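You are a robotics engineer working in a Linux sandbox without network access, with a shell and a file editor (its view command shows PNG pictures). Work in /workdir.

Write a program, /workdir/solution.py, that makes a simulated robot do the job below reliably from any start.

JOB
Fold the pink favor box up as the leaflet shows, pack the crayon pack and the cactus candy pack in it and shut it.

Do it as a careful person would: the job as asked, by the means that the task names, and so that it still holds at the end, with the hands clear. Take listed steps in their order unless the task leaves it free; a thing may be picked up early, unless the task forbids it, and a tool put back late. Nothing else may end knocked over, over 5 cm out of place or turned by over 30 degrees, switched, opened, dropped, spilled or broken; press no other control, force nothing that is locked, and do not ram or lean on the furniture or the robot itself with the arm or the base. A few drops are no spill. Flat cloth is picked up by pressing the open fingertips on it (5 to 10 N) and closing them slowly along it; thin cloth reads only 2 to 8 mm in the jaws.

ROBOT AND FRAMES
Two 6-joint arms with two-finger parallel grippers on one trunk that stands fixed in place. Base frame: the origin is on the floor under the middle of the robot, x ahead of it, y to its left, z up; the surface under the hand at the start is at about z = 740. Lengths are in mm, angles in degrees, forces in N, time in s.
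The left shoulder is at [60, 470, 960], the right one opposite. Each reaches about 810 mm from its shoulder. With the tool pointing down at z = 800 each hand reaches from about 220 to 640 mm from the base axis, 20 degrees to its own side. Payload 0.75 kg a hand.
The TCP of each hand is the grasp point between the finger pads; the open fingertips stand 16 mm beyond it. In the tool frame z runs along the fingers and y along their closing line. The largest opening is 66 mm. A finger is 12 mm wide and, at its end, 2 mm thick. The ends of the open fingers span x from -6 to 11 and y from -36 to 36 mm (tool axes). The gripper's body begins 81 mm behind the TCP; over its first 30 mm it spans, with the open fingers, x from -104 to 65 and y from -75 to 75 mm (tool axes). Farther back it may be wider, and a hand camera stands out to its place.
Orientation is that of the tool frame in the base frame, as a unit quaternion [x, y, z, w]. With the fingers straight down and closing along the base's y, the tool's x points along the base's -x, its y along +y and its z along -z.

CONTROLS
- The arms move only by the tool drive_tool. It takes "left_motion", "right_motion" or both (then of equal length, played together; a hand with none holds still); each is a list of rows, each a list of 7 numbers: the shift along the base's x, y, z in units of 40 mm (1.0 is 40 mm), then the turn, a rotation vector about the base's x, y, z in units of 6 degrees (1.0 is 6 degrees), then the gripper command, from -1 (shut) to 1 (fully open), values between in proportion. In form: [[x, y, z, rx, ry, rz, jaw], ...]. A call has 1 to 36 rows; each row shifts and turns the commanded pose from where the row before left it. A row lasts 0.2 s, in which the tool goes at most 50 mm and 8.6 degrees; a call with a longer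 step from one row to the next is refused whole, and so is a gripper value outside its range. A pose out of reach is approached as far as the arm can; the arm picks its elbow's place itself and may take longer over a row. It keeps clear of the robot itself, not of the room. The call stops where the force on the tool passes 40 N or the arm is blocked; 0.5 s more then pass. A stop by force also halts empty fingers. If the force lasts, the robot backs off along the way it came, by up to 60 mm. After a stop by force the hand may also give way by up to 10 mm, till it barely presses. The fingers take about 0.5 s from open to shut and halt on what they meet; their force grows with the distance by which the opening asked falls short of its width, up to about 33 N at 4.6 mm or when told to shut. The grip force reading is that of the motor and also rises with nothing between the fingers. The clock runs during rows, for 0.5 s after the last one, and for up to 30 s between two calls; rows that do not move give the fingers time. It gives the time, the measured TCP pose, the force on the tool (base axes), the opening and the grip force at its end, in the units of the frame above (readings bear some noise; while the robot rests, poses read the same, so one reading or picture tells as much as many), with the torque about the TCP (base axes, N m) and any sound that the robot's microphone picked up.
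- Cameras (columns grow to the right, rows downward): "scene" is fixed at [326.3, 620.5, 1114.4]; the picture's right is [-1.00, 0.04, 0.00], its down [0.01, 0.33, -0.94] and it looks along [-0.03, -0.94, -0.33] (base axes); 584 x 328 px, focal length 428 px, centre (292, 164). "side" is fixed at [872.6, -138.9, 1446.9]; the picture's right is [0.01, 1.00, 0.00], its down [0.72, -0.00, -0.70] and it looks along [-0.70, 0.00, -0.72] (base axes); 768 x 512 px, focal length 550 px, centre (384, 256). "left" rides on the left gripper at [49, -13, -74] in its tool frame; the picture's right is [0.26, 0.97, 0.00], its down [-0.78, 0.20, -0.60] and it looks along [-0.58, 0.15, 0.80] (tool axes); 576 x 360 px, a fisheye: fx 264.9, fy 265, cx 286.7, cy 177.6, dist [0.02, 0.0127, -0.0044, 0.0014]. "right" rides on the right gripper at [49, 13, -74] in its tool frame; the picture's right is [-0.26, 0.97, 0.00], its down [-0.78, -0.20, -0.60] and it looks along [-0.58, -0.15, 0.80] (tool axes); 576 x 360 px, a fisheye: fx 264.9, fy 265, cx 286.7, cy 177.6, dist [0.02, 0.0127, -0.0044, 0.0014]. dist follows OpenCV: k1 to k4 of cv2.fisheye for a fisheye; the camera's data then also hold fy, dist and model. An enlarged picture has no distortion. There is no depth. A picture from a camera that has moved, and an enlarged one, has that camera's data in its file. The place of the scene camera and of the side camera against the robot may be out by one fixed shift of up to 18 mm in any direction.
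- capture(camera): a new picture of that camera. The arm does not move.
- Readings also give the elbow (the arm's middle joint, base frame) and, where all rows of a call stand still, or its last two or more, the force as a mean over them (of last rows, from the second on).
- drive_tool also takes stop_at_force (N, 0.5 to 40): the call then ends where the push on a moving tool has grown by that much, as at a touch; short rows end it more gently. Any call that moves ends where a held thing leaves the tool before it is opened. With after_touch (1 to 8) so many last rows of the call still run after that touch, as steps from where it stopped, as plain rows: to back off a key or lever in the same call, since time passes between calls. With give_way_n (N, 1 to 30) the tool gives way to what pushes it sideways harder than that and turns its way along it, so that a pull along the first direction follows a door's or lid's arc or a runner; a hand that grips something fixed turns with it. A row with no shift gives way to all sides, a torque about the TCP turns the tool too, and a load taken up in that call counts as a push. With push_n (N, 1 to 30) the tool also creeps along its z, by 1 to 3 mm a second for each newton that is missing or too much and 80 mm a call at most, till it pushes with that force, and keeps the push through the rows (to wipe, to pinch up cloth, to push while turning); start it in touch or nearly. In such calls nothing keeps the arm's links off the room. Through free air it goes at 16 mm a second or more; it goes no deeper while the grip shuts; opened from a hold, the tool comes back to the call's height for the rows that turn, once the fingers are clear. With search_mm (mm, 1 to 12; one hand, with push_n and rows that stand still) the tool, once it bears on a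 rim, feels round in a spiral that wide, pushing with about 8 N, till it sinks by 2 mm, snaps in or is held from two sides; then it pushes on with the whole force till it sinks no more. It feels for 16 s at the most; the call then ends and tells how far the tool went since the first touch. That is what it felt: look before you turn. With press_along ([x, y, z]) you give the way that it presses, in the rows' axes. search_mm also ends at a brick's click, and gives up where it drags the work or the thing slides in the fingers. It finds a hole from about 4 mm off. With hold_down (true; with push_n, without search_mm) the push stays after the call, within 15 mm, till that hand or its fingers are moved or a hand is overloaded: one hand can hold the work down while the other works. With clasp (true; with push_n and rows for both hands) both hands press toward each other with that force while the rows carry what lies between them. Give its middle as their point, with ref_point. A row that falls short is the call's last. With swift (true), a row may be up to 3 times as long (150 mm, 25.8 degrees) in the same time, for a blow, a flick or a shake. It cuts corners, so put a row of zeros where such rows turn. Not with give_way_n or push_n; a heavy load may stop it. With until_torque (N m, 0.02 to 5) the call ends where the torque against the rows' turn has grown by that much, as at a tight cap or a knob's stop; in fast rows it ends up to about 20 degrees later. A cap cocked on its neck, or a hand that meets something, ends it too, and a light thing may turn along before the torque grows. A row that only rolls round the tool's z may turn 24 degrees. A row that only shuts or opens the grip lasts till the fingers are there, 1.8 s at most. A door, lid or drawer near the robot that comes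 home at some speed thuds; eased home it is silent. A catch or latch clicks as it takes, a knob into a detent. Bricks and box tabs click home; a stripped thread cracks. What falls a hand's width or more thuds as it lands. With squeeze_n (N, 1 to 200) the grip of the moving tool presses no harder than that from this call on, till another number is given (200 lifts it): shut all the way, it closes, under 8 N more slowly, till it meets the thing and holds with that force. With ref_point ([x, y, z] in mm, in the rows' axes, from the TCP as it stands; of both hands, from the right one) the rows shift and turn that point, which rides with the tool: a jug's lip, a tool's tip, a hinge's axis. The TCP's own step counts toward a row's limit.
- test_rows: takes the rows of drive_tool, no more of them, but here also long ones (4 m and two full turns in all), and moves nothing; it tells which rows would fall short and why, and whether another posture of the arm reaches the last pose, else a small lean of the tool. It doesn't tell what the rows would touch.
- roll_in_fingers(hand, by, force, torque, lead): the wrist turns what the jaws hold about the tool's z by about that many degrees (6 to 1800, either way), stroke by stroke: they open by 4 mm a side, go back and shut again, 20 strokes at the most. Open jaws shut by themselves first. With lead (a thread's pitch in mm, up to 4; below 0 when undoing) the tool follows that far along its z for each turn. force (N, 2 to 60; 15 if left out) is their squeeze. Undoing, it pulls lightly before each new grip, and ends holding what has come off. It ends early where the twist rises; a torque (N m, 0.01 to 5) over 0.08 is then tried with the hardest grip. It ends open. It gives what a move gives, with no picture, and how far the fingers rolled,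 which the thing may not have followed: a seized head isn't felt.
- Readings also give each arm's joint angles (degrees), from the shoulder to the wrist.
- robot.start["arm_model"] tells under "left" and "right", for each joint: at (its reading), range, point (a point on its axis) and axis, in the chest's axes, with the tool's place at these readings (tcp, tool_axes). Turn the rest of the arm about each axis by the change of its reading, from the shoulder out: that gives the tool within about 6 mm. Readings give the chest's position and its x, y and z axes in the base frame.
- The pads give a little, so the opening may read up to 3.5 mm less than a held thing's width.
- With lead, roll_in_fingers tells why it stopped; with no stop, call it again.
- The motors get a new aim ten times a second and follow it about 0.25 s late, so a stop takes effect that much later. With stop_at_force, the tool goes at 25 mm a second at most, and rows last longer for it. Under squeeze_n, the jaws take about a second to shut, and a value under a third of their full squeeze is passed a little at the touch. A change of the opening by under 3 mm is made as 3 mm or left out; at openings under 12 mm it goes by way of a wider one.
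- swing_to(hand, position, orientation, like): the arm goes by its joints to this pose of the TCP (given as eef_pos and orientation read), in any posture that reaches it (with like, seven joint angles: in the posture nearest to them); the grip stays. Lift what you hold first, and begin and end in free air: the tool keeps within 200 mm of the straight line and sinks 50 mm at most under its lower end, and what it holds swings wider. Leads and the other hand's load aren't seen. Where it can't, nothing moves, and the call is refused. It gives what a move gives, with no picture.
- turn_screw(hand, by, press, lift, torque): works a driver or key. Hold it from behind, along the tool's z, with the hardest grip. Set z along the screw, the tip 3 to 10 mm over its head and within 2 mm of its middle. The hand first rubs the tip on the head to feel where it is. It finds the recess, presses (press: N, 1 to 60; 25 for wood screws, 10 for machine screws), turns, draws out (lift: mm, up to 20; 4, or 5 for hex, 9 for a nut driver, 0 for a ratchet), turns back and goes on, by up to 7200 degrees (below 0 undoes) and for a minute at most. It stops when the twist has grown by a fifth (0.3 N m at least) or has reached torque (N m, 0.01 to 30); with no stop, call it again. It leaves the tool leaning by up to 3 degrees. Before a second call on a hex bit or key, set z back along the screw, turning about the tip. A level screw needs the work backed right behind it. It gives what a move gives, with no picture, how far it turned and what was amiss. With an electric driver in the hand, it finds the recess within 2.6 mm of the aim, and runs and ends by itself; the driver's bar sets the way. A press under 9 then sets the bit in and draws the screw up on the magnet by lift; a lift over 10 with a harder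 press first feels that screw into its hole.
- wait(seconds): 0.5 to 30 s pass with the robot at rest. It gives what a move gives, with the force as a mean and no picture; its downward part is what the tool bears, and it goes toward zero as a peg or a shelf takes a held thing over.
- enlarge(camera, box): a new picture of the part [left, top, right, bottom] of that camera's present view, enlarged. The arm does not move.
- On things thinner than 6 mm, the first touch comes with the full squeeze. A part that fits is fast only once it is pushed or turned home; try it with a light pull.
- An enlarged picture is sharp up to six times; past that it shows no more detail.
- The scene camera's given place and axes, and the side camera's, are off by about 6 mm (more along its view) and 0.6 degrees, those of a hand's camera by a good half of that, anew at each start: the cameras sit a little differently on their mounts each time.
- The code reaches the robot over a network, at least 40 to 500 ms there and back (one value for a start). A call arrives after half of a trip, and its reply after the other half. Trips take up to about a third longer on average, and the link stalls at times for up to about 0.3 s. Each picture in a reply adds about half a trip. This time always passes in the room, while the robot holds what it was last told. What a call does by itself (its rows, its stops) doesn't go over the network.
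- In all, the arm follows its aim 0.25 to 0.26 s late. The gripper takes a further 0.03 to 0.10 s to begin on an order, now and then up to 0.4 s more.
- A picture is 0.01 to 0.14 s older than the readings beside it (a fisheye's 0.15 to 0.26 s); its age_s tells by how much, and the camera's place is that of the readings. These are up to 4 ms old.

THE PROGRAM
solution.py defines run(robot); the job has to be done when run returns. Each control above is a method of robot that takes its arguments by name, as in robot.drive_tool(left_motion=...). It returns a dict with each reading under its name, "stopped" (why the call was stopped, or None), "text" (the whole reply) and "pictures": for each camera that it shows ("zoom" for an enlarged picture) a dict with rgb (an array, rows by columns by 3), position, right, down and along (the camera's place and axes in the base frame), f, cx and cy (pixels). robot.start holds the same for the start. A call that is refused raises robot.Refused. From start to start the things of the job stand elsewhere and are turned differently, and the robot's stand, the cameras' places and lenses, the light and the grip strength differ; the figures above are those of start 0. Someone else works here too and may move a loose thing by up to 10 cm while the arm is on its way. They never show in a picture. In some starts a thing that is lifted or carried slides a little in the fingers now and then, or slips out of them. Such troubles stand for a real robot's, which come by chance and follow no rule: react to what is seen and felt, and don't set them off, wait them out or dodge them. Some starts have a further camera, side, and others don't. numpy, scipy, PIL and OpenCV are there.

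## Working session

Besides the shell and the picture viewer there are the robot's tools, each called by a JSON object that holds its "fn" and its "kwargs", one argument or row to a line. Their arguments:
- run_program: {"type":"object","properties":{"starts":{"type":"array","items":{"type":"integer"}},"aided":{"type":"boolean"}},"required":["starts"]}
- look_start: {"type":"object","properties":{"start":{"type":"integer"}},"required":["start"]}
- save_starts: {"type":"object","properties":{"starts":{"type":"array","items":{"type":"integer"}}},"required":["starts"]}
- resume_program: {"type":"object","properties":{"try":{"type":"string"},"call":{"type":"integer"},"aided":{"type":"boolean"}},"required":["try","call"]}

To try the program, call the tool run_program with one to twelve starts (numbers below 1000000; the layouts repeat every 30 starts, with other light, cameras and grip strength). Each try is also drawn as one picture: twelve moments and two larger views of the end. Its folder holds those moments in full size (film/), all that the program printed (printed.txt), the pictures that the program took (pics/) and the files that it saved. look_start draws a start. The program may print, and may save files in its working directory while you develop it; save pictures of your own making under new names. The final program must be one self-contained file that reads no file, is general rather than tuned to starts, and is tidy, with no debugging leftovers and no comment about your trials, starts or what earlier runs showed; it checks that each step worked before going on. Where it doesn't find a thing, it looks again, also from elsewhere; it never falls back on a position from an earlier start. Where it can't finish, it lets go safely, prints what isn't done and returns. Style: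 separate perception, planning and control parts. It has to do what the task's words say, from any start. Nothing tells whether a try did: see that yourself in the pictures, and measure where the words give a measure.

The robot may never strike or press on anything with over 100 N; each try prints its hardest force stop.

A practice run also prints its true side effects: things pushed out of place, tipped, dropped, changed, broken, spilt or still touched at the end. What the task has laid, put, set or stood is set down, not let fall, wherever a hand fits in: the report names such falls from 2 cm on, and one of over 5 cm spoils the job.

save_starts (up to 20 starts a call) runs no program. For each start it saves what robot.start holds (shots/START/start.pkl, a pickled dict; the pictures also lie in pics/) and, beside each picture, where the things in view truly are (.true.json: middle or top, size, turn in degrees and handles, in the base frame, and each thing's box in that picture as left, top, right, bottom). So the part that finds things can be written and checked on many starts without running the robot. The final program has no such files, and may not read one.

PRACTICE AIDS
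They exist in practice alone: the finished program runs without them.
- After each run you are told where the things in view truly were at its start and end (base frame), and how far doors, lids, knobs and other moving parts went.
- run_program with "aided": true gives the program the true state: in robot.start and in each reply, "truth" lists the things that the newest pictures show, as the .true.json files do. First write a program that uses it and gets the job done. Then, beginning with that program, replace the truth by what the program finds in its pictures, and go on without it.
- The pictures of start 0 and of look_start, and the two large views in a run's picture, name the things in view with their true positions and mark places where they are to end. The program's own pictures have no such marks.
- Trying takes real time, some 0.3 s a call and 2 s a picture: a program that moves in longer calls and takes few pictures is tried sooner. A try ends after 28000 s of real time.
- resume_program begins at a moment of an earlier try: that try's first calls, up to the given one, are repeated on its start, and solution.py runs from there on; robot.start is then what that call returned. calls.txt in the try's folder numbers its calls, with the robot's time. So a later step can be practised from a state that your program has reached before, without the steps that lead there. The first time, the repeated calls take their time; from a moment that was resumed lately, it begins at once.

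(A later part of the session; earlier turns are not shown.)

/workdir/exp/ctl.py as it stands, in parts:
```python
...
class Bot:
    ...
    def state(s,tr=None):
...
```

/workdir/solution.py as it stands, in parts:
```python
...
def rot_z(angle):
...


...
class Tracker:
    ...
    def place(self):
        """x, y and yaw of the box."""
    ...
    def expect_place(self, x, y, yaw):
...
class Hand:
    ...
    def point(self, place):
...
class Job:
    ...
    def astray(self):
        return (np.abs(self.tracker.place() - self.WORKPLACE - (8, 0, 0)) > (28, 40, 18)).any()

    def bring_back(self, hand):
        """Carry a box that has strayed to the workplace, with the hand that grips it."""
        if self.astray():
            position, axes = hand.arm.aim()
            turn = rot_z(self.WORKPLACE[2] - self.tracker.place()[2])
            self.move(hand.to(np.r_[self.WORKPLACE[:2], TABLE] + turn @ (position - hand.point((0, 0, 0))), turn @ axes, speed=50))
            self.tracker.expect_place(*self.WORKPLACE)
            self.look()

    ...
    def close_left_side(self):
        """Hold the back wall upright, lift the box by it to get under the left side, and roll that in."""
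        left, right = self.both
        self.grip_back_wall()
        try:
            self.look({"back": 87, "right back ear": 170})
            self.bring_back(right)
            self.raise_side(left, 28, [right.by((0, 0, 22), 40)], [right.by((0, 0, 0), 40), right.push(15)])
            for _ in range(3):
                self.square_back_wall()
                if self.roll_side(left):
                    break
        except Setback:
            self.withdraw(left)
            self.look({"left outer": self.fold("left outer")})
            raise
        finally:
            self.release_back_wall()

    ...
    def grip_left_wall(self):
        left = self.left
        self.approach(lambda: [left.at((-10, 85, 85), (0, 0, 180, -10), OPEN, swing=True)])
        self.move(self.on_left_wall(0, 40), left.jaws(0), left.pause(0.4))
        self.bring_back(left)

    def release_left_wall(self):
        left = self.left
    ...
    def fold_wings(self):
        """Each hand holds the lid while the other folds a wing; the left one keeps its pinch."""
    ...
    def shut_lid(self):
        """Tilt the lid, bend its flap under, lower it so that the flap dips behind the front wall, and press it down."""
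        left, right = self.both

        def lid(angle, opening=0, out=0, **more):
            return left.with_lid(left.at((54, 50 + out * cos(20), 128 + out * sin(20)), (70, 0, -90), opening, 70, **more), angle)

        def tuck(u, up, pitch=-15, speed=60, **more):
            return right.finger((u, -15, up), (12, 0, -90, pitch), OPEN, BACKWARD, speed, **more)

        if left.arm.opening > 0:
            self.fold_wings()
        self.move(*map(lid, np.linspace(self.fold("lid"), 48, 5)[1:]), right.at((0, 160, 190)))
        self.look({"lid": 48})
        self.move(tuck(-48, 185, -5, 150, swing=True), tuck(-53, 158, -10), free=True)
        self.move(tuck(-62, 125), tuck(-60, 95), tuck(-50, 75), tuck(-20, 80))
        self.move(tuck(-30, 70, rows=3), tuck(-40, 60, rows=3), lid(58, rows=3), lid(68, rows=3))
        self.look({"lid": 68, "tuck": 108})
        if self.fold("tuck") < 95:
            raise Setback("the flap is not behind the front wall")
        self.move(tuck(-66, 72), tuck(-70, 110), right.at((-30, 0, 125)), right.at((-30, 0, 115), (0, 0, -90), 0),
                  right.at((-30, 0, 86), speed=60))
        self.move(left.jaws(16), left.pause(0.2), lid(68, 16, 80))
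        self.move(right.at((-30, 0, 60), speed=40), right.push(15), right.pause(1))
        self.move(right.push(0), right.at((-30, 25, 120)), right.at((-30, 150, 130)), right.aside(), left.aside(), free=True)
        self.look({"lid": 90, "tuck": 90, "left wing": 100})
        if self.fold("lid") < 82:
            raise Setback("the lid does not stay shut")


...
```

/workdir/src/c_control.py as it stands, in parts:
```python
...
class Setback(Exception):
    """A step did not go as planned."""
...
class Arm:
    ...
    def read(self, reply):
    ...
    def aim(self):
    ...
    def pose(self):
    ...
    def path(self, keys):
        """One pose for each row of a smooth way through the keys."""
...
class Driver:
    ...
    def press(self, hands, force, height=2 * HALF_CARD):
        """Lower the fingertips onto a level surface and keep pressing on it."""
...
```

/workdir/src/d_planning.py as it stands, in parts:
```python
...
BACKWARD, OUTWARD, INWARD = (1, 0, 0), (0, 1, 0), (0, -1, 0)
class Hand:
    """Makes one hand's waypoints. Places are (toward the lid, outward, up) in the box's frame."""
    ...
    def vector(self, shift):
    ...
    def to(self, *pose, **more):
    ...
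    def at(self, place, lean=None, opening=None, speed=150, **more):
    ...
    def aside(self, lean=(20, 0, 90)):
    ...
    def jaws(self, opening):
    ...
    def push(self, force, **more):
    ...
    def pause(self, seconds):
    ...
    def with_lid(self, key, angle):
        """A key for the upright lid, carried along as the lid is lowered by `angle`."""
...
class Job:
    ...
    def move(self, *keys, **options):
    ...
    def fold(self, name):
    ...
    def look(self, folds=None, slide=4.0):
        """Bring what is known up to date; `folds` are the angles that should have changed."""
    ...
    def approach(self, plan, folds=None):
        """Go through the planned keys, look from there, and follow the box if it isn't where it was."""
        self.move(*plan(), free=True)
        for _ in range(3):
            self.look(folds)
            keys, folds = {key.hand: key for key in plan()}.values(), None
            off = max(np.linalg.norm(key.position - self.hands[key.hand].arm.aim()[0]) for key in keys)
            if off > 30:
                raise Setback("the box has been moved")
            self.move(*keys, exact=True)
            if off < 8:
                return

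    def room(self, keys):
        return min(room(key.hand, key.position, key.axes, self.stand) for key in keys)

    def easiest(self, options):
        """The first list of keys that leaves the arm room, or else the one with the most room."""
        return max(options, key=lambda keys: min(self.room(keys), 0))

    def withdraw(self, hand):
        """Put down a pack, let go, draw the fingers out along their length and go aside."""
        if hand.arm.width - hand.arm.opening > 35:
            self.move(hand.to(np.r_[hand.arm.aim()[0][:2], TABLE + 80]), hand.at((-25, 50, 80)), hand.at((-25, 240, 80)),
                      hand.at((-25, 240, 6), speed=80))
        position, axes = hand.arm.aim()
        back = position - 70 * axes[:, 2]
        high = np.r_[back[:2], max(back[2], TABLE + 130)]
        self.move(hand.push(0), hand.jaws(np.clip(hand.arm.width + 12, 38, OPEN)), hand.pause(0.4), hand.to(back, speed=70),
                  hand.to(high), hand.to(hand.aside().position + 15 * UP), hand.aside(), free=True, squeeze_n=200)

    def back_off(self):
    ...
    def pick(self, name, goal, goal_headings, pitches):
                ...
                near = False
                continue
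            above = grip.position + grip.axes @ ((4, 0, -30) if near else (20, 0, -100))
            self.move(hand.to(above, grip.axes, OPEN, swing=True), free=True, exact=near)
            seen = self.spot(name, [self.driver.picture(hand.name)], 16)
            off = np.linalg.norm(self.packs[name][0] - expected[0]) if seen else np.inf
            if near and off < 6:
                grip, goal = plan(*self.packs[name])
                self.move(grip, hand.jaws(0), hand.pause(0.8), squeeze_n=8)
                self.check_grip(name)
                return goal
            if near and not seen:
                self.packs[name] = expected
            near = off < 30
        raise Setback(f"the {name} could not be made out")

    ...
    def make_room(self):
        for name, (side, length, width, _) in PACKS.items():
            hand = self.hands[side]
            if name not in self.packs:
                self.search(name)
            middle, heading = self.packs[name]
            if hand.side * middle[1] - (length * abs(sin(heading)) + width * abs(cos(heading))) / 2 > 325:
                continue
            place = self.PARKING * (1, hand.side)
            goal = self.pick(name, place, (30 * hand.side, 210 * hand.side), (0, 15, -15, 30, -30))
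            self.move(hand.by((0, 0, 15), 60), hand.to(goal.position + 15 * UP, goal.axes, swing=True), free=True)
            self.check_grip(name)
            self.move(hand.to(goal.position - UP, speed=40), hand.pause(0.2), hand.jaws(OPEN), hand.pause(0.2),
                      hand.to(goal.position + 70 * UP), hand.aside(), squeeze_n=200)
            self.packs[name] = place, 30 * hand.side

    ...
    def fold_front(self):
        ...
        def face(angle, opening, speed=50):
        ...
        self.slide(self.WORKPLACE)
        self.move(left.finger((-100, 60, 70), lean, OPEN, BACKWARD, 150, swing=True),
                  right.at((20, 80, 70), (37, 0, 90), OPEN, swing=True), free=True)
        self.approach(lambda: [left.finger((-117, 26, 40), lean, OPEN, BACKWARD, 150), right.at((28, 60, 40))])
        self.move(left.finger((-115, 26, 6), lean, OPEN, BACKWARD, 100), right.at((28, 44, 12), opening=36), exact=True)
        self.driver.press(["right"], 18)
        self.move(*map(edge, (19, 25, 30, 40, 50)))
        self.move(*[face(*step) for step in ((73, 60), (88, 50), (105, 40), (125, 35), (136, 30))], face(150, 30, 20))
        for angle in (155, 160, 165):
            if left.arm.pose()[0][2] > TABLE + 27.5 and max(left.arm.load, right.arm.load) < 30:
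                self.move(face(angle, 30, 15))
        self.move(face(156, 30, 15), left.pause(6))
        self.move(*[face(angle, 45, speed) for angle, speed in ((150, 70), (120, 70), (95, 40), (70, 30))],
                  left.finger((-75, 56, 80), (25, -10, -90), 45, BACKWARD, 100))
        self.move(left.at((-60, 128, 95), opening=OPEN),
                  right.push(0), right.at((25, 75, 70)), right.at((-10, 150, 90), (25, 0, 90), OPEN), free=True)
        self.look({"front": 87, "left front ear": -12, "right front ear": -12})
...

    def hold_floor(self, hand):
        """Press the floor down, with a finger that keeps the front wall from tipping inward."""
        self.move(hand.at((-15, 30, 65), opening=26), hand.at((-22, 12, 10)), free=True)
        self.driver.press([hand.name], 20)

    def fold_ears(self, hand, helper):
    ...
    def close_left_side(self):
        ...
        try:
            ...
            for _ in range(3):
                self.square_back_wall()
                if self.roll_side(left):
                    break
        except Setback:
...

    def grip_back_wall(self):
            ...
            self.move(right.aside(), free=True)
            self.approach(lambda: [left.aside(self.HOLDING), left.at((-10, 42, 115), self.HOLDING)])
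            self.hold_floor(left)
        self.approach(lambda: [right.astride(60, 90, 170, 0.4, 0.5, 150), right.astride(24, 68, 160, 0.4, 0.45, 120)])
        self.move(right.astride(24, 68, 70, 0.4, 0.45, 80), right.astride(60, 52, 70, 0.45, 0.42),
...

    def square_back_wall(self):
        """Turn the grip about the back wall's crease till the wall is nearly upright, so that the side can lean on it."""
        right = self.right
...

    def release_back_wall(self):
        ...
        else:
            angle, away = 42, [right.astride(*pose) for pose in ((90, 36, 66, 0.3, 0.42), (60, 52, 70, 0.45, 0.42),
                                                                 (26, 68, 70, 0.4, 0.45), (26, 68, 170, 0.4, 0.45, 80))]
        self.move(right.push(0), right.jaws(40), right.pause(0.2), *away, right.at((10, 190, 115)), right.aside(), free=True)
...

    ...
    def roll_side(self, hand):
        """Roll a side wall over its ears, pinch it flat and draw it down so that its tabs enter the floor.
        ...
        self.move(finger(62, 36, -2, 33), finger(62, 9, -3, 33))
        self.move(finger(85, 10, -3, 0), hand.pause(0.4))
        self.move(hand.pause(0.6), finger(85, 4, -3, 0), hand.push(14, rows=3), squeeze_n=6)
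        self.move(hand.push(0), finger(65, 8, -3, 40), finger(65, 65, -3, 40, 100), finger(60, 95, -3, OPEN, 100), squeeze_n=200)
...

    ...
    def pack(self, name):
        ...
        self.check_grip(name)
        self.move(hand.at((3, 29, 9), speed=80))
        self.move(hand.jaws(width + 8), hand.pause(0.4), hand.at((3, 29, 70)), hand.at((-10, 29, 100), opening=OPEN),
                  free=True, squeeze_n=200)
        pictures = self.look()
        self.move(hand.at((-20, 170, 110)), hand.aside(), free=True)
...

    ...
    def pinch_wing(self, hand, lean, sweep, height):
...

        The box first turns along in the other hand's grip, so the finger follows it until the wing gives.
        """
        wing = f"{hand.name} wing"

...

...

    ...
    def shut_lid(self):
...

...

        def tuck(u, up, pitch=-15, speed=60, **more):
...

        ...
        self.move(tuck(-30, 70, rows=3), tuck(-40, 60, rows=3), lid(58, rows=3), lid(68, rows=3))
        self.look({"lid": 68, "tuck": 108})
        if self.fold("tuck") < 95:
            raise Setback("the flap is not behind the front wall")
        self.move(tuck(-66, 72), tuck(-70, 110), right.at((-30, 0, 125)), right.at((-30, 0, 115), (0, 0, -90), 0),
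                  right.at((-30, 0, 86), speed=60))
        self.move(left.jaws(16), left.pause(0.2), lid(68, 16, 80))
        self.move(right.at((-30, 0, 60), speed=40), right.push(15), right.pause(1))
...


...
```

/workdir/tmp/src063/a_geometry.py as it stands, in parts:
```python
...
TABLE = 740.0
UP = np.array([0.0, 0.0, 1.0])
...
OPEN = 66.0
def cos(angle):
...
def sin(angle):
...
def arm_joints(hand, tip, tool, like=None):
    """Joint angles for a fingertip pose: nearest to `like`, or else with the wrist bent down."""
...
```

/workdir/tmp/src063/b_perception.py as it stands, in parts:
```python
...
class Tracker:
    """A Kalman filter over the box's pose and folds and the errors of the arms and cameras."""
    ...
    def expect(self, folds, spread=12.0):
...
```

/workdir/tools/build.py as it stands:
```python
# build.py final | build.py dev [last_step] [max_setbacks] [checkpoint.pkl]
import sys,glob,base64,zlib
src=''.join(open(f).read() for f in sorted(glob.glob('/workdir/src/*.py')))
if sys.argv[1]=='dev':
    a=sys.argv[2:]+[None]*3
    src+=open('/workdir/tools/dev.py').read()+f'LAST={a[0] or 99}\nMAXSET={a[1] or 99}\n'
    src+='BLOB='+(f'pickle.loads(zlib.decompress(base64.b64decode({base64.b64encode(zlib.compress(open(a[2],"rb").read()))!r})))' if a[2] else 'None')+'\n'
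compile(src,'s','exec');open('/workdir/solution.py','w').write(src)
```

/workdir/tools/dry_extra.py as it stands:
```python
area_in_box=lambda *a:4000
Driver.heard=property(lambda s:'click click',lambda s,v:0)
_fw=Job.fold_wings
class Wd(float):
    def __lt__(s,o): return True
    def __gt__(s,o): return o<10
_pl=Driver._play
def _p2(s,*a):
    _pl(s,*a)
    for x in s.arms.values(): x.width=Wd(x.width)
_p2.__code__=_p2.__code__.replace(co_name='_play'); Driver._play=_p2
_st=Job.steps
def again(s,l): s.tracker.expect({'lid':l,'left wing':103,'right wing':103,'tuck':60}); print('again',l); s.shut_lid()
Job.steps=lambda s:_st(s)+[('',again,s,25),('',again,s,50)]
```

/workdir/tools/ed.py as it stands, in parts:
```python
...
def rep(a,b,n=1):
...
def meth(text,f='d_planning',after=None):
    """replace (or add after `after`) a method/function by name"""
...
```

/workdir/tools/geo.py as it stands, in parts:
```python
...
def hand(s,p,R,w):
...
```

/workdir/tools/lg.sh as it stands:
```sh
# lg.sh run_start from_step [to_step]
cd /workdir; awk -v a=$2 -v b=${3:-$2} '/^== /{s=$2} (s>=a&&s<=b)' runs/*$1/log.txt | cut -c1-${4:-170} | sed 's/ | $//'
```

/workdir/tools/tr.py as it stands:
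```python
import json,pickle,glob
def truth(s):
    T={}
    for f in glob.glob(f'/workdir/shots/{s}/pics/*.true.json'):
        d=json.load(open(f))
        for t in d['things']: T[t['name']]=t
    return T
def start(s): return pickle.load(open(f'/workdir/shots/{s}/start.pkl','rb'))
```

```bash
cd /workdir; cp -r src tmp/src066; cat tools/ed.py; cat > tmp/e67.py <<'EOF'
import sys; sys.path.insert(0,'tools')
from ed import *
# packs: gentle grip and release
rep('''                self.move(grip, hand.jaws(0), hand.pause(0.8), squeeze_n=8)
''','''                self.move(grip, hand.pause(0.2), hand.to(opening=0, rows=0.01), hand.pause(1), squeeze_n=7)
''')
rep('''            self.move(hand.to(goal.position - UP, speed=40), hand.pause(0.2), hand.jaws(OPEN), hand.pause(0.2),
                      hand.to(goal.position + 70 * UP), hand.aside(), squeeze_n=200)
''','''            self.move(hand.to(goal.position - UP, speed=40), hand.pause(0.2), hand.jaws(OPEN))
            self.move(hand.to(goal.position + 70 * UP), hand.aside(), squeeze_n=200)
''')
rep('''        self.move(hand.at((3, 29, 9), speed=80))
        self.move(hand.jaws(width + 8), hand.pause(0.4), hand.at((3, 29, 70)), hand.at((-10, 29, 100), opening=OPEN),
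                  free=True, squeeze_n=200)
''','''        self.move(hand.at((3, 29, 9), speed=80), hand.pause(0.4), hand.jaws(width + 8))
        self.move(hand.at((3, 29, 70)), hand.at((-10, 29, 100), opening=OPEN), free=True, squeeze_n=200)
''')
rep('''        self.move(hand.push(0), hand.jaws(np.clip(hand.arm.width + 12, 38, OPEN)), hand.pause(0.4), hand.to(back, speed=70),
                  hand.to(high), hand.to(hand.aside().position + 15 * UP), hand.aside(), free=True, squeeze_n=200)
''','''        self.move(hand.push(0), hand.jaws(np.clip(hand.arm.width + 12, 38, OPEN)))
        self.move(hand.to(back, speed=70), hand.to(high), hand.to(hand.aside().position + 15 * UP), hand.aside(),
                  free=True, squeeze_n=200)
''')
# front wall
rep('''        for angle in (155, 160, 165):
            if left.arm.pose()[0][2] > TABLE + 27.5 and max(left.arm.load, right.arm.load) < 30:
                self.move(face(angle, 30, 15))
        self.move(face(156, 30, 15), left.pause(6))
''','''        for angle in (156, 160, 163, 166):
            if left.arm.pose()[0][2] > TABLE + 27 and max(left.arm.load, right.arm.load) < 30:
                self.move(face(angle, 30, 15))
        self.move(left.pause(5))
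''')
rep('''        self.move(hand.at((-15, 30, 65), opening=26), hand.at((-22, 12, 10)), free=True)
        self.driver.press([hand.name], 20)
''','''        self.move(hand.at((-19, 30, 65), opening=26), hand.at((-22, 12, 10)), free=True)
        self.driver.press([hand.name], 20)

    def reach_in(self, hand):
        self.approach(lambda: [hand.aside(self.HOLDING), hand.at((-25, 42, 115), self.HOLDING)])
''')
rep('''                self.square_back_wall()
                if self.roll_side(left):
''','''                self.square_front_wall()
                self.square_back_wall()
                if self.roll_side(left):
''')
rep('''            self.approach(lambda: [left.aside(self.HOLDING), left.at((-10, 42, 115), self.HOLDING)])
            self.hold_floor(left)
''','''            self.reach_in(left)
            self.hold_floor(left)
''')
rep('''    def square_back_wall(self):
''','''    def square_front_wall(self):
        """Push the front wall upright. It stays nearly so, and the side wall's top can then pass over its ear."""
        left = self.left

        def finger(u, up, speed):
            return left.finger((u, 15, up), self.HOLDING, 36, BACKWARD, speed)

        self.reach_in(left)
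        self.move(finger(-82, 75, 150), finger(-82, 44, 80), finger(-52, 44, 40), left.pause(0.4), finger(-70, 46, 25))
        self.move(finger(-75, 100, 150), left.at((-25, 170, 120)), left.aside(), free=True)
        self.tracker.expect({"front": 86}, 3)

    def square_back_wall(self):
''')
rep('''        else:
            angle, away = 42, [''','''        else:
            self.reach_in(self.left)
            self.hold_floor(self.left)
            angle, away = 42, [''')
rep('''        self.move(finger(85, 10, -3, 0), hand.pause(0.4))
''','''        self.move(finger(85, 10, -3, 0), hand.pause(0.4))
''')
# wings
rep('''        for _ in range(3):
            inward, pinch = [finger(22, 60, 46), finger(34, 50, 32, up=height)], finger(54, 50, 0, up=height)
            if self.fold(wing) < 55:
                self.move(finger(82, 150, 1, 120, swing=True), finger(80, 112, 1, 100), free=True)
                self.move(finger(48, 111, 20), finger(20, 104, 48))
                for _ in range(3):
                    self.look({wing: 45}, slide=10)
                    if (hand.arm.aim()[0] - finger(26, 102, 48).position) @ hand.vector(BACKWARD) < 4:
                        break
                    self.move(finger(24, 102, 48))
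            else:
                self.move(finger(22, 150, 52, 120, swing=True), free=True)
            self.move(finger(18, 90, 54), finger(16, 77, 56), *inward)
            self.move(pinch, hand.pause(0.4))
            if 3.8 < hand.arm.width < 9:
                return
''','''        def bend():
            """Push the wing half way round; returns how far the box had to be followed."""
            start = finger(20, 104, 48)
            self.move(finger(82, 150, 1, 120, swing=True), finger(80, 112, 1, 100), free=True)
            self.move(finger(48, 111, 20), start)
            for _ in range(3):
                self.look({wing: 45}, slide=10)
                if (hand.arm.aim()[0] - finger(26, 102, 48).position) @ hand.vector(BACKWARD) < 4:
                    break
                self.move(finger(24, 102, 48))
            return np.linalg.norm(hand.arm.aim()[0] - start.position)

        for attempt in range(4):
            inward = [finger(18, 90, 54), finger(16, 77, 56), finger(22, 60, 46), finger(34, 50, 32, up=height)]
            pinch = finger(54, 50, 0, up=height)
            if self.fold(wing) > 55:
                self.move(finger(22, 150, 52, 120, swing=True), free=True)
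            if self.fold(wing) > 55 or bend() < 12 or attempt % 2:
                self.move(*inward)
                self.move(pinch, hand.pause(0.4))
                if 3.8 < hand.arm.width < 9:
                    return
''')
rep('''        The box first turns along in the other hand's grip, so the finger follows it until the wing gives.
''','''        A stiff wing turns the box in the other hand's grip; it is then creased first and swept a second time.
''')
# lid
rep('''        self.look({"lid": 68, "tuck": 108})
        if self.fold("tuck") < 95:
            raise Setback("the flap is not behind the front wall")
        self.move(tuck(-66, 72), tuck(-70, 110), right.at((-30, 0, 125)), right.at((-30, 0, 115), (0, 0, -90), 0),
                  right.at((-30, 0, 86), speed=60))
''','''        self.move(tuck(-66, 72), tuck(-70, 110), free=True)
        self.look({"lid": 68, "tuck": 103}, slide=10)
        if self.fold("tuck") < 80:
            raise Setback("the flap is not behind the front wall")
        self.move(right.at((-30, 0, 125)), right.at((-30, 0, 115), (0, 0, -90), 0), right.at((-30, 0, 86), speed=60))
''')
EOF
python3 tmp/e67.py; bash tools/lg.sh 066_start40 13 13 140;  bash tools/lg.sh 066_start34 13 13 140 | tail -n +27 | head -30
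```

```text
import glob,re
def rep(a,b,n=1):
    hits=[f for f in glob.glob('/workdir/src/*.py') if a in open(f).read()]
    assert len(hits)==1 and (n==0 or open(hits[0]).read().count(a)==n),('match problem',len(hits),a[:70])
    s=open(hits[0]).read();open(hits[0],'w').write(s.replace(a,b))
def meth(text,f='d_planning',after=None):
    """replace (or add after `after`) a method/function by name"""
    p=f'/workdir/src/{f}.py';s=open(p).read();text=text.strip('\n')+'\n';ind,name=re.search(r'^( *)def (\w+)',text,re.M).groups()
    m=re.search(rf'^{ind}def {after or name}\(.*\n(?:\n*{ind} .*\n)*',s,re.M);assert m,name
    open(p,'w').write(s[:m.end()]+'\n'*(1 if ind else 2)+text+s[m.end():] if after else s[:m.start()]+text+s[m.end():])
def drop(name,f='d_planning',ind='    '):
    p=f'/workdir/src/{f}.py';s=open(p).read();m=re.search(rf'^{ind}def {name}\(.*\n(?:\n*{ind} .*\n)*\n',s,re.M);open(p,'w').write(s[:m.start()]+s[m.end():])
== 13 shut_lid call 347 t=607 real=812
#348 shut_lid+12 l 3,51,104 e1,1,2 w5.2 r -2,160,190 e-2,0,0 | F=90 B=91 L=45 box=384,3,5 cra=383,37,753,-175,1 cac=389,-25,754,-176,1
  LOOK351 663/0.99 d -1,2,-1 -8,-2,0 box 4,3,1 L=46~1(45) lw=170~12(172) rw=101~6(103)
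#352 shut_lid+14 r -20,-13,164 e1,2,0 | T=2
#353 shut_lid+15 r 1,-19,88 e-11,-4,0 F-17,15,2 | L=49 T=116 box=395,10,10 cra=390,43,752,-170,0 cac=401,-17,753,-171,0
#354 shut_lid+16 l -6,54,81 e4,4,1 w5.1 r -10,-14,68 e-2,1,0 | L=65 T=110 box=394,7,11 cra=388,41,752,-169,0 cac=401,-20,753,-170,0
  LOOK357 742/0.99 d -4,-1,1 -9,1,0 box 3,3,1 L=65~1(65) T=108~12(110) lw=170~12(172)
#358 shut_lid+20 r -30,0,93 e0,0,7 | T=103 box=392,6,11 cra=386,39,752,-169,0 cac=398,-21,753,-170,0
#359 shut_lid+22 l -37,126,92 e-1,1,1 | L=67 lw=103
#360 shut_lid+23 r -33,3,54 e-3,3,-6 | L=91 T=88
#361 shut_lid+24 l 28,189,116 e-1,1,1 r -50,184,115 e-1,0,0
  LOOK364 1399/0.98 d 3,2,0 4,-3,0 box 4,2,1 L=90~1(91) T=85~2(88) lw=100~12(103)
END t=645 real=876 
  LOOK378 1132/0.99 d 2,2,1 0,-2,0 box -8,2,0 L=66~1(66) T=114~5(116) lfe=90~16(90) lbe=90~12(90) lt=95~13(91) li=90~12(88) lw=170~12(172) r
#379 shut_lid+20 r -31,1,90 e-1,1,4 | T=103 box=385,1,18 cra=374,36,753,-163,1 cac=393,-25,754,17,1
  !! {'left hand out of reach, approached as far as the arm can': 'row 4 (row 4: joint 4 at its end (1 is at the shoulder); short by 13.0 mm
#380 shut_lid+22 l -29,56,81 e0,0,0 | lw=145
  SETBACK left hand out of reach, approached as far as the arm can in row 4 (row 4: joint 4 at its e
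#382 withdraw+8 l 61,180,138 e4,-1,23 | lw=103
#384 withdraw+8 r -78,175,115 e-2,0,0 | box=371,-3,20 cra=361,32,752,-161,0 cac=382,-28,753,19,0
  LOOK387 1397/1.00 d 28,5,0 31,-4,0 box -7,1,0 F=91~11(89) B=92~1(91) L=69~1(66) T=102~3(102) lfe=90~12(90) lbe=90~12(90) lo=89~2(90) lt=96
== 13 shut_lid call 387 t=700 real=957
#388 fold_wings+5 l 54,171,120 e-2,1,0 r 39,185,126 e-1,0,1
  LOOK391 1131/0.99 d -1,-1,0 -1,1,0 box -7,2,0 F=90~2(89) lfe=90~12(90) lbe=90~12(90) lw=170~12(103) rfe=90~16(90) rbe=90~12(90) rt=87~11(9
#393 fold_wings+5 l 55,171,128 e-1,1,8 r 41,186,124 e1,1,-1
#394 fold_wings+8 r -1,95,36 e-1,1,1 | L=69
  !! {'stopped': 'stopped in row 36 (left hand): the arm was blocked (hand on something outside); the commanded pose is now the measured one
#395 pinch_wing+21 l 66,166,148 e0,0,0 w62.3
  SETBACK stopped in row 36 (left hand): the arm was blocked (hand on something outside); the comman
#396 withdraw+8 r -72,174,127 e3,-1,12 | L=39 box=367,8,20 cra=358,43,752,-162,0 cac=378,-17,753,18,0
  !! {'stopped': 'stopped in row 9 (left hand): the arm was blocked (hand on something outside); the commanded pose is now the measured one'
#397 withdraw+8 l 81,185,143 e0,0,0
  !! {'stopped': 'stopped in row 6 (left hand): the arm was blocked; the commanded pose is now the measured one'}
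#398 withdraw+8 l 88,190,141 e0,0,0 | T=69
  !! {'stopped': 'stopped in row 6 (left hand): the arm was blocked (hand on something outside); the commanded pose is now the measured one'
#399 withdraw+8 l 96,193,140 e0,0,0
END t=740 real=987 
```

```bash
cd /workdir; cat tools/ld.py; grep -c "square_front_wall" src/d_planning.py; cat > tmp/j5.py <<'EOF'
exec(open('tools/ld.py').read())
class A: 
    def __init__(s,h): s.hand=h
for x,y in ((372,0),(400,10),(400,-30),(360,30)):
  for yaw in (-15,-8,0,10,20):
    tk=Tracker(); tk.state[[0,1,5]]=x,y,yaw
    left=Hand(A('left'),tk); right=Hand(A('right'),tk)
    def lid(angle, opening=0, out=0, **more):
        return left.with_lid(left.at((54, 50 + out * cos(20), 128 + out * sin(20)), (70, 0, -90), opening, 70, **more), angle)
    ks=[lid(0),lid(0,0,110),lid(48),lid(68),lid(68,0,80),right.at((56,50,116),(70,0,90)),right.at((40,185,125),(70,0,90))]
    print(x,y,yaw,' | '.join(','.join(str(int(v)) for v in arm_joints(k.hand,k.position,k.axes)[3:]) for k in ks))
EOF
python3 tmp/j5.py
```

```text
import os,glob,pickle,sys,time
os.environ['OMP_NUM_THREADS']='1'
exec(compile(''.join(open(f).read() for f in sorted(glob.glob('/workdir/src/*.py'))),'sol','exec'));exec(open('/workdir/tools/show.py').read())
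def look(f):
    r=pickle.load(open(f,'rb'));tk=Tracker();tk.__dict__.update(r['before'])
    return r,tk,[Picture(c,dict(d,rgb=cv2.imdecode(d['png'],1)),p) for c,d,p in r['pics']]
2
372 0 -15 82,66,55 | 74,76,56 | 113,62,-21 | 123,70,-51 | 114,75,-54 | 125,47,-152 | 115,59,-160
372 0 -8 89,60,50 | 80,70,50 | 124,60,-27 | 135,69,-57 | 126,76,-61 | 112,50,-145 | 102,62,-153
372 0 0 99,54,44 | 88,63,44 | 139,58,-35 | 150,70,-62 | 142,79,-67 | 99,55,-137 | 89,66,-145
372 0 10 115,48,34 | 103,56,36 | 159,58,-42 | 169,71,-67 | 166,84,-69 | 87,62,-128 | 78,73,-135
372 0 20 134,45,23 | 122,51,25 | -179,59,-49 | -171,72,-70 | -168,84,-68 | 78,71,-121 | 70,82,-127
400 10 -15 79,69,59 | 72,79,59 | 108,62,-17 | 119,69,-48 | 109,75,-51 | 121,46,-147 | 113,58,-156
400 10 -8 85,63,54 | 77,72,54 | 119,60,-24 | 130,68,-53 | 121,75,-58 | 108,49,-139 | 100,61,-148
400 10 0 94,56,47 | 85,65,47 | 133,58,-31 | 144,69,-59 | 137,77,-64 | 96,55,-131 | 88,65,-140
400 10 10 109,49,38 | 98,58,39 | 153,57,-40 | 163,70,-65 | 159,81,-68 | 84,63,-123 | 77,74,-131
400 10 20 128,45,27 | 116,51,29 | 174,57,-47 | -176,70,-69 | -175,83,-69 | 76,73,-115 | 70,84,-122
400 -30 -15 79,66,63 | 74,76,62 | 111,59,-15 | 122,66,-45 | 115,72,-49 | 117,50,-149 | 106,61,-156
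400 -30 -8 86,60,58 | 80,69,56 | 122,56,-22 | 134,64,-52 | 127,72,-56 | 106,53,-142 | 94,64,-149
400 -30 0 96,53,51 | 88,61,49 | 137,54,-30 | 149,64,-58 | 143,74,-62 | 94,58,-134 | 84,69,-142
400 -30 10 111,46,40 | 103,54,40 | 157,52,-40 | 168,65,-65 | 165,76,-67 | 83,66,-127 | 74,77,-133
400 -30 20 131,40,28 | 123,47,29 | 179,53,-49 | -172,65,-71 | -170,77,-70 | 75,75,-120 | 67,86,-125
360 30 -15 82,68,51 | 73,78,52 | 111,65,-24 | 121,73,-54 | 110,78,-57 | 130,44,-153 | 122,57,-161
360 30 -8 89,62,46 | 78,72,47 | 123,63,-30 | 133,73,-59 | 122,79,-64 | 116,47,-145 | 107,59,-154
360 30 0 99,57,40 | 86,66,42 | 137,62,-37 | 148,75,-64 | 138,83,-70 | 102,52,-136 | 94,63,-145
360 30 10 114,51,31 | 100,59,34 | 157,63,-44 | 167,77,-67 | 162,89,-71 | 89,59,-127 | 81,70,-136
360 30 20 133,48,21 | 118,54,25 | 178,63,-49 | -172,77,-69 | -169,91,-67 | 79,68,-119 | 72,79,-127
```

```bash
cd /workdir; cat > tmp/e68.py <<'EOF'
import sys; sys.path.insert(0,'tools')
from ed import *
meth('''
    def bring_back(self, hand, yaw=0):
        """Carry the box to the workplace, with the hand that grips it."""
        position, axes = hand.arm.aim()
        (x, y, _), turn = self.WORKPLACE, rot_z(yaw - self.tracker.place()[2])
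        self.move(hand.to((x, y, TABLE) + turn @ (position - hand.point((0, 0, 0))), turn @ axes, speed=50))
        self.tracker.expect_place(x, y, yaw)
        self.look()
''')
rep('''            self.bring_back(right)
''','''            if self.astray():
                self.bring_back(right)
''')
rep('''        self.bring_back(left)

''','''        if self.astray():
            self.bring_back(left)

''')
rep("(28, 40, 18)","(28, 40, 13)")
rep('''        def lid(angle, opening=0, out=0, **more):
            return left.with_lid(left.at((54, 50 + out * cos(20), 128 + out * sin(20)), (70, 0, -90), opening, 70, **more), angle)
''','''        def lid(angle, **more):
            return left.with_lid(left.at((54, 50, 128), (70, 0, -90), 0, 70, **more), angle)
''')
rep('''            self.fold_wings()
        self.move(*map(lid''','''            self.fold_wings()
        self.bring_back(left, -7)
        self.move(*map(lid''')
rep('''        self.move(left.jaws(16), left.pause(0.2), lid(68, 16, 80))
''','''        position, axes = left.arm.aim()
        self.move(left.jaws(16), left.pause(0.2), left.to(position - 80 * axes[:, 2], speed=70))
''')
EOF
python3 tmp/e68.py; python3 tools/build.py dev 30 4; python3 -m pyflakes solution.py 2>/dev/null | head; timeout 500 python3 tools/dry2.py 8 13 0 2>&1 | tail -30 | cut -c1-170
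```

```text
start 0
  grip_back_wall+9 r.wrist/stand=-17 r.rail/stand=-10 r.d405/stand=-4
  grip_back_wall+9 r.wrist/stand=-17 r.rail/stand=-10 r.d405/stand=-4
  grip_back_wall+10 r.wrist/stand=-17 r.rail/stand=-9 r.d405/stand=-4 r.rail/right wing=-1
  grip_back_wall+13 r.rail/right wing=1
  roll_side+26 l.rail/left inner=4
  roll_side+27 l.rail/left inner=3
  roll_side+28 l.rail/left inner=3 l.eye/left inner=3
  roll_side+29 l.rail/left inner=3 l.eye/left inner=3
  roll_side+26 l.rail|r.rail=1 r.rail/right inner=3
  roll_side+27 r.rail/right inner=-1 l.rail|r.rail=5
  roll_side+28 r.rail/right inner=-1 r.eye/right inner=7
  roll_side+29 r.rail/right inner=-1 l.rail|r.rail=6 r.eye/right inner=7
  shut_lid+16 r.rail/tuck=-1 r.wrist/tuck=-0
  shut_lid+17 r.rail/tuck=-1 r.wrist/tuck=-1 r.eye/tuck=0
  shut_lid+18 r.eye/tuck=-1 r.wrist/tuck=-1 r.rail/tuck=-1
  t 535
```

{"fn": "run_program", "kwargs": {
  "starts": [18,37,46,34,35,36,38,39,42,43,45,47],
  "aided": true
}}

```text
start 18: the program ran to its end; ended at 738 s after 428 calls; force stops 0; side effects: none; picture: runs/067_start18/film.png
truly, at the start (base frame, mm): pink favor box middle [353.0, -13.0, 741.0], turned -82.0 degrees; crayon pack middle [387.0, 340.0, 749.0], turned -47.0 degrees; pink favor box inside top [357.0, -12.0, 743.0], turned -82.0 degrees; cactus candy pack middle [365.0, -290.0, 750.0], turned -142.0 degrees; pink favor box left inner wall middle [330.0, 163.0, 741.0], turned to 0.0 degrees (shut 90.0, open 0.0); pink favor box right inner wall middle [377.0, -189.0, 741.0], turned to 0.0 degrees (shut 90.0, open 0.0); pink favor box right wall top middle [373.0, -159.0, 741.0], turned to 0.0 degrees (shut 90.0, open 0.0); pink favor box left wall top middle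 [334.0, 133.0, 741.0], turned to 0.0 degrees (shut 90.0, open 0.0); pink favor box right outer wall middle [369.0, -128.0, 741.0], turned to -0.0 degrees (shut 90.0, open 0.0); pink favor box left back ear middle [421.0, 107.0, 741.0], turned to 0.0 degrees (shut 90.0, open 0.0); pink favor box left outer wall middle [338.0, 102.0, 741.0], turned to -0.0 degrees (shut 90.0, open 0.0); pink favor box right front ear middle [286.0, -133.0, 741.0], turned to -0.0 degrees (shut 90.0, open 0.0); pink favor box right back ear middle [450.0, -111.0, 741.0], turned to 0.0 degrees (shut 90.0, open 0.0); pink favor box left lid wing middle [507.0, 105.0, 741.0], turned to 0.0 degrees (shut 90.0, open 0.0); pink favor box left front ear middle [257.0, 85.0, 741.0], turned to -0.0 degrees (shut 90.0, open 0.0); pink favor box back wall middle [437.0, -2.0, 741.0], turned to -0.0 degrees (shut 90.0, open 0.0)
truly, at the end (base frame, mm): pink favor box middle [377.0, -7.0, 741.0], turned -90.0 degrees; crayon pack middle [375.0, 28.0, 752.0], turned 0.0 degrees; pink favor box inside top [381.0, -7.0, 743.0], turned -90.0 degrees; cactus candy pack middle [381.0, -34.0, 753.0], turned 180.0 degrees; pink favor box right wall top middle [378.0, -93.0, 796.0], turned to 93.5 degrees (shut 90.0, open 0.0); pink favor box left wall top middle [377.0, 78.0, 796.0], turned to 92.4 degrees (shut 90.0, open 0.0); pink favor box right outer wall middle [378.0, -96.0, 769.0], turned to 89.5 degrees (shut 90.0, open 0.0); pink favor box right front ear middle [346.0, -93.0, 768.0], turned to 89.5 degrees (shut 90.0, open 0.0); pink favor box left outer wall middle [377.0, 81.0, 769.0], turned to 89.5 degrees (shut 90.0, open 0.0); pink favor box right inner wall middle [378.0, -89.0, 769.0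], turned to 85.7 degrees (shut 90.0, open 0.0); pink favor box right lid wing middle [378.0, -80.0, 775.0], turned to 103.3 degrees (shut 90.0, open 0.0); pink favor box left front ear middle [345.0, 78.0, 768.0], turned to 89.5 degrees (shut 90.0, open 0.0); pink favor box right back ear middle [409.0, -92.0, 767.0], turned to 89.5 degrees (shut 90.0, open 0.0); pink favor box left inner wall middle [377.0, 74.0, 769.0], turned to 86.8 degrees (shut 90.0, open 0.0); pink favor box left lid wing middle [377.0, 65.0, 775.0], turned to 103.3 degrees (shut 90.0, open 0.0); pink favor box left back ear middle [408.0, 78.0, 767.0], turned to 89.5 degrees (shut 90.0, open 0.0)
truly, parts that move: pink favor box left inner wall turns from 90 (shut) to 0 (open) degrees: 0 at the start, 0 to 109.8 on the way, 86.8 at the end; pink favor box right inner wall turns from 90 (shut) to 0 (open) degrees: 0 at the start, 0 to 108.6 on the way, 85.7 at the end; pink favor box right wall top turns from 90 (shut) to 0 (open) degrees: 0 at the start, 0 to 98.1 on the way, 93.5 at the end; pink favor box left wall top turns from 90 (shut) to 0 (open) degrees: 0 at the start, 0 to 98 on the way, 92.4 at the end; pink favor box right outer wall turns from 90 (shut) to 0 (open) degrees: -0 at the start, -0 to 90.8 on the way, 89.5 at the end; pink favor box left back ear turns from 90 (shut) to 0 (open) degrees: 0 at the start, 0 to 172 on the way, 89.5 at the end; pink favor box left outer wall turns from 90 (shut) to 0 (open) degrees: -0 at the start, -0 to 90.5 on the way, 89.5 at the end; pink favor box right front ear turns from 90 (shut) to 0 (open) degrees: -0 at the start, -26.9 to 172 on the way, 89.5 at the end
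12 fold_wings the wing was not caught

start 37: the program ran to its end; ended at 703 s after 442 calls; force stops 0; side effects: none; picture: runs/067_start37/film.png
truly, at the start (base frame, mm): pink favor box middle [261.0, -60.0, 741.0], turned -64.0 degrees; crayon pack middle [303.0, 301.0, 749.0], turned 75.0 degrees; pink favor box inside top [264.0, -59.0, 743.0], turned -64.0 degrees; cactus candy pack middle [294.0, -336.0, 750.0], turned 73.0 degrees; pink favor box left lid wing middle [369.0, 100.0, 741.0], turned to 0.0 degrees (shut 90.0, open 0.0); pink favor box left back ear middle [287.0, 74.0, 741.0], turned to 0.0 degrees (shut 90.0, open 0.0); pink favor box right inner wall middle [338.0, -220.0, 741.0], turned to 0.0 degrees (shut 90.0, open 0.0); pink favor box right wall top middle [325.0, -193.0, 741.0], turned to 0.0 degrees (shut 90.0, open 0.0); pink favor box lid middle [411.0, 12.0, 741.0], turned to -0.0 degrees (shut 90.0, open 0.0); pink favor box right outer wall middle [311.0, -165.0, 741.0], turned to -0.0 degrees (shut 90.0, open 0.0); pink favor box right back ear middle [383.0, -123.0, 741.0], turned to 0.0 degrees (shut 90.0, open 0.0); pink favor box back wall middle [336.0, -24.0, 741.0], turned to -0.0 degrees (shut 90.0, open 0.0); pink favor box tuck flap middle [481.0, 46.0, 741.0], turned to -0.0 degrees (shut 90.0, open 0.0); pink favor box left outer wall middle [210.0, 44.0, 741.0], turned to -0.0 degrees (shut 90.0, open 0.0); pink favor box left wall top middle [197.0, 72.0, 741.0], turned to 0.0 degrees (shut 90.0, open 0.0); pink favor box right front ear middle [234.0, -195.0, 741.0], turned to -0.0 degrees (shut 90.0, open 0.0)
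truly, at the end (base frame, mm): pink favor box middle [377.0, -6.0, 741.0], turned -91.0 degrees; crayon pack middle [380.0, 27.0, 752.0], turned -2.0 degrees; pink favor box inside top [381.0, -6.0, 743.0], turned -91.0 degrees; cactus candy pack middle [380.0, -36.0, 753.0], turned -1.0 degrees; pink favor box right wall top middle [376.0, -91.0, 796.0], turned to 93.4 degrees (shut 90.0, open 0.0); pink favor box left wall top middle [377.0, 79.0, 796.0], turned to 92.4 degrees (shut 90.0, open 0.0); pink favor box right outer wall middle [376.0, -94.0, 769.0], turned to 89.5 degrees (shut 90.0, open 0.0); pink favor box left outer wall middle [378.0, 83.0, 769.0], turned to 89.5 degrees (shut 90.0, open 0.0); pink favor box right front ear middle [344.0, -91.0, 768.0], turned to 89.5 degrees (shut 90.0, open 0.0); pink favor box right inner wall middle [376.0, -87.0, 769.0], turned to 85.8 degrees (shut 90.0, open 0.0); pink favor box left inner wall middle [377.0, 76.0, 769.0], turned to 86.9 degrees (shut 90.0, open 0.0); pink favor box right back ear middle [407.0, -91.0, 767.0], turned to 89.5 degrees (shut 90.0, open 0.0); pink favor box right lid wing middle [376.0, -78.0, 775.0], turned to 103.3 degrees (shut 90.0, open 0.0); pink favor box left lid wing middle [377.0, 67.0, 775.0], turned to 103.3 degrees (shut 90.0, open 0.0); pink favor box left back ear middle [409.0, 79.0, 767.0], turned to 89.5 degrees (shut 90.0, open 0.0); pink favor box lid middle [377.0, -6.0, 794.0], turned to 91.2 degrees (shut 90.0, open 0.0)
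truly, parts that move: pink favor box left lid wing turns from 90 (shut) to 0 (open) degrees: 0 at the start, 0 to 172 on the way, 103.3 at the end; pink favor box left back ear turns from 90 (shut) to 0 (open) degrees: 0 at the start, 0 to 172 on the way, 89.5 at the end; pink favor box right inner wall turns from 90 (shut) to 0 (open) degrees: 0 at the start, 0 to 111.2 on the way, 85.8 at the end; pink favor box right wall top turns from 90 (shut) to 0 (open) degrees: 0 at the start, 0 to 98.6 on the way, 93.4 at the end; pink favor box lid turns from 90 (shut) to 0 (open) degrees: -0 at the start, -2.6 to 91.2 on the way, 91.2 at the end; pink favor box right outer wall turns from 90 (shut) to 0 (open) degrees: -0 at the start, -0 to 90.8 on the way, 89.5 at the end; pink favor box right back ear turns from 90 (shut) to 0 (open) degrees: 0 at the start, 0 to 172 on the way, 89.5 at the end; pink favor box back wall turns from 90 (shut) to 0 (open) degrees: -0 at the start, -0 to 95.9 on the way, 91.3 at the end
12 fold_wings the wing was not caught

start 46: the program ran to its end; ended at 792 s after 394 calls; force stops 0; side effects: none; picture: runs/067_start46/film.png
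truly, at the start (base frame, mm): pink favor box middle [329.0, 38.0, 741.0], turned -72.0 degrees; crayon pack middle [374.0, 352.0, 749.0], turned 144.0 degrees; pink favor box inside top [333.0, 39.0, 743.0], turned -72.0 degrees; cactus candy pack middle [377.0, -245.0, 750.0], turned 93.0 degrees; pink favor box left back ear middle [373.0, 168.0, 741.0], turned to 0.0 degrees (shut 90.0, open 0.0); pink favor box left wall top middle [283.0, 177.0, 741.0], turned to 0.0 degrees (shut 90.0, open 0.0); pink favor box left inner wall middle [273.0, 206.0, 741.0], turned to 0.0 degrees (shut 90.0, open 0.0); pink favor box left outer wall middle [293.0, 148.0, 741.0], turned to -0.0 degrees (shut 90.0, open 0.0); pink favor box left lid wing middle [458.0, 183.0, 741.0], turned to 0.0 degrees (shut 90.0, open 0.0); pink favor box back wall middle [409.0, 64.0, 741.0], turned to -0.0 degrees (shut 90.0, open 0.0); pink favor box right front ear middle [286.0, -92.0, 741.0], turned to -0.0 degrees (shut 90.0, open 0.0); pink favor box left front ear middle [216.0, 116.0, 741.0], turned to -0.0 degrees (shut 90.0, open 0.0); pink favor box lid middle [487.0, 91.0, 741.0], turned to -0.0 degrees (shut 90.0, open 0.0); pink favor box right outer wall middle [366.0, -72.0, 741.0], turned to -0.0 degrees (shut 90.0, open 0.0); pink favor box front wall middle [250.0, 11.0, 741.0], turned to 0.0 degrees (shut 90.0, open 0.0); pink favor box right wall top middle [376.0, -102.0, 741.0], turned to 0.0 degrees (shut 90.0, open 0.0)
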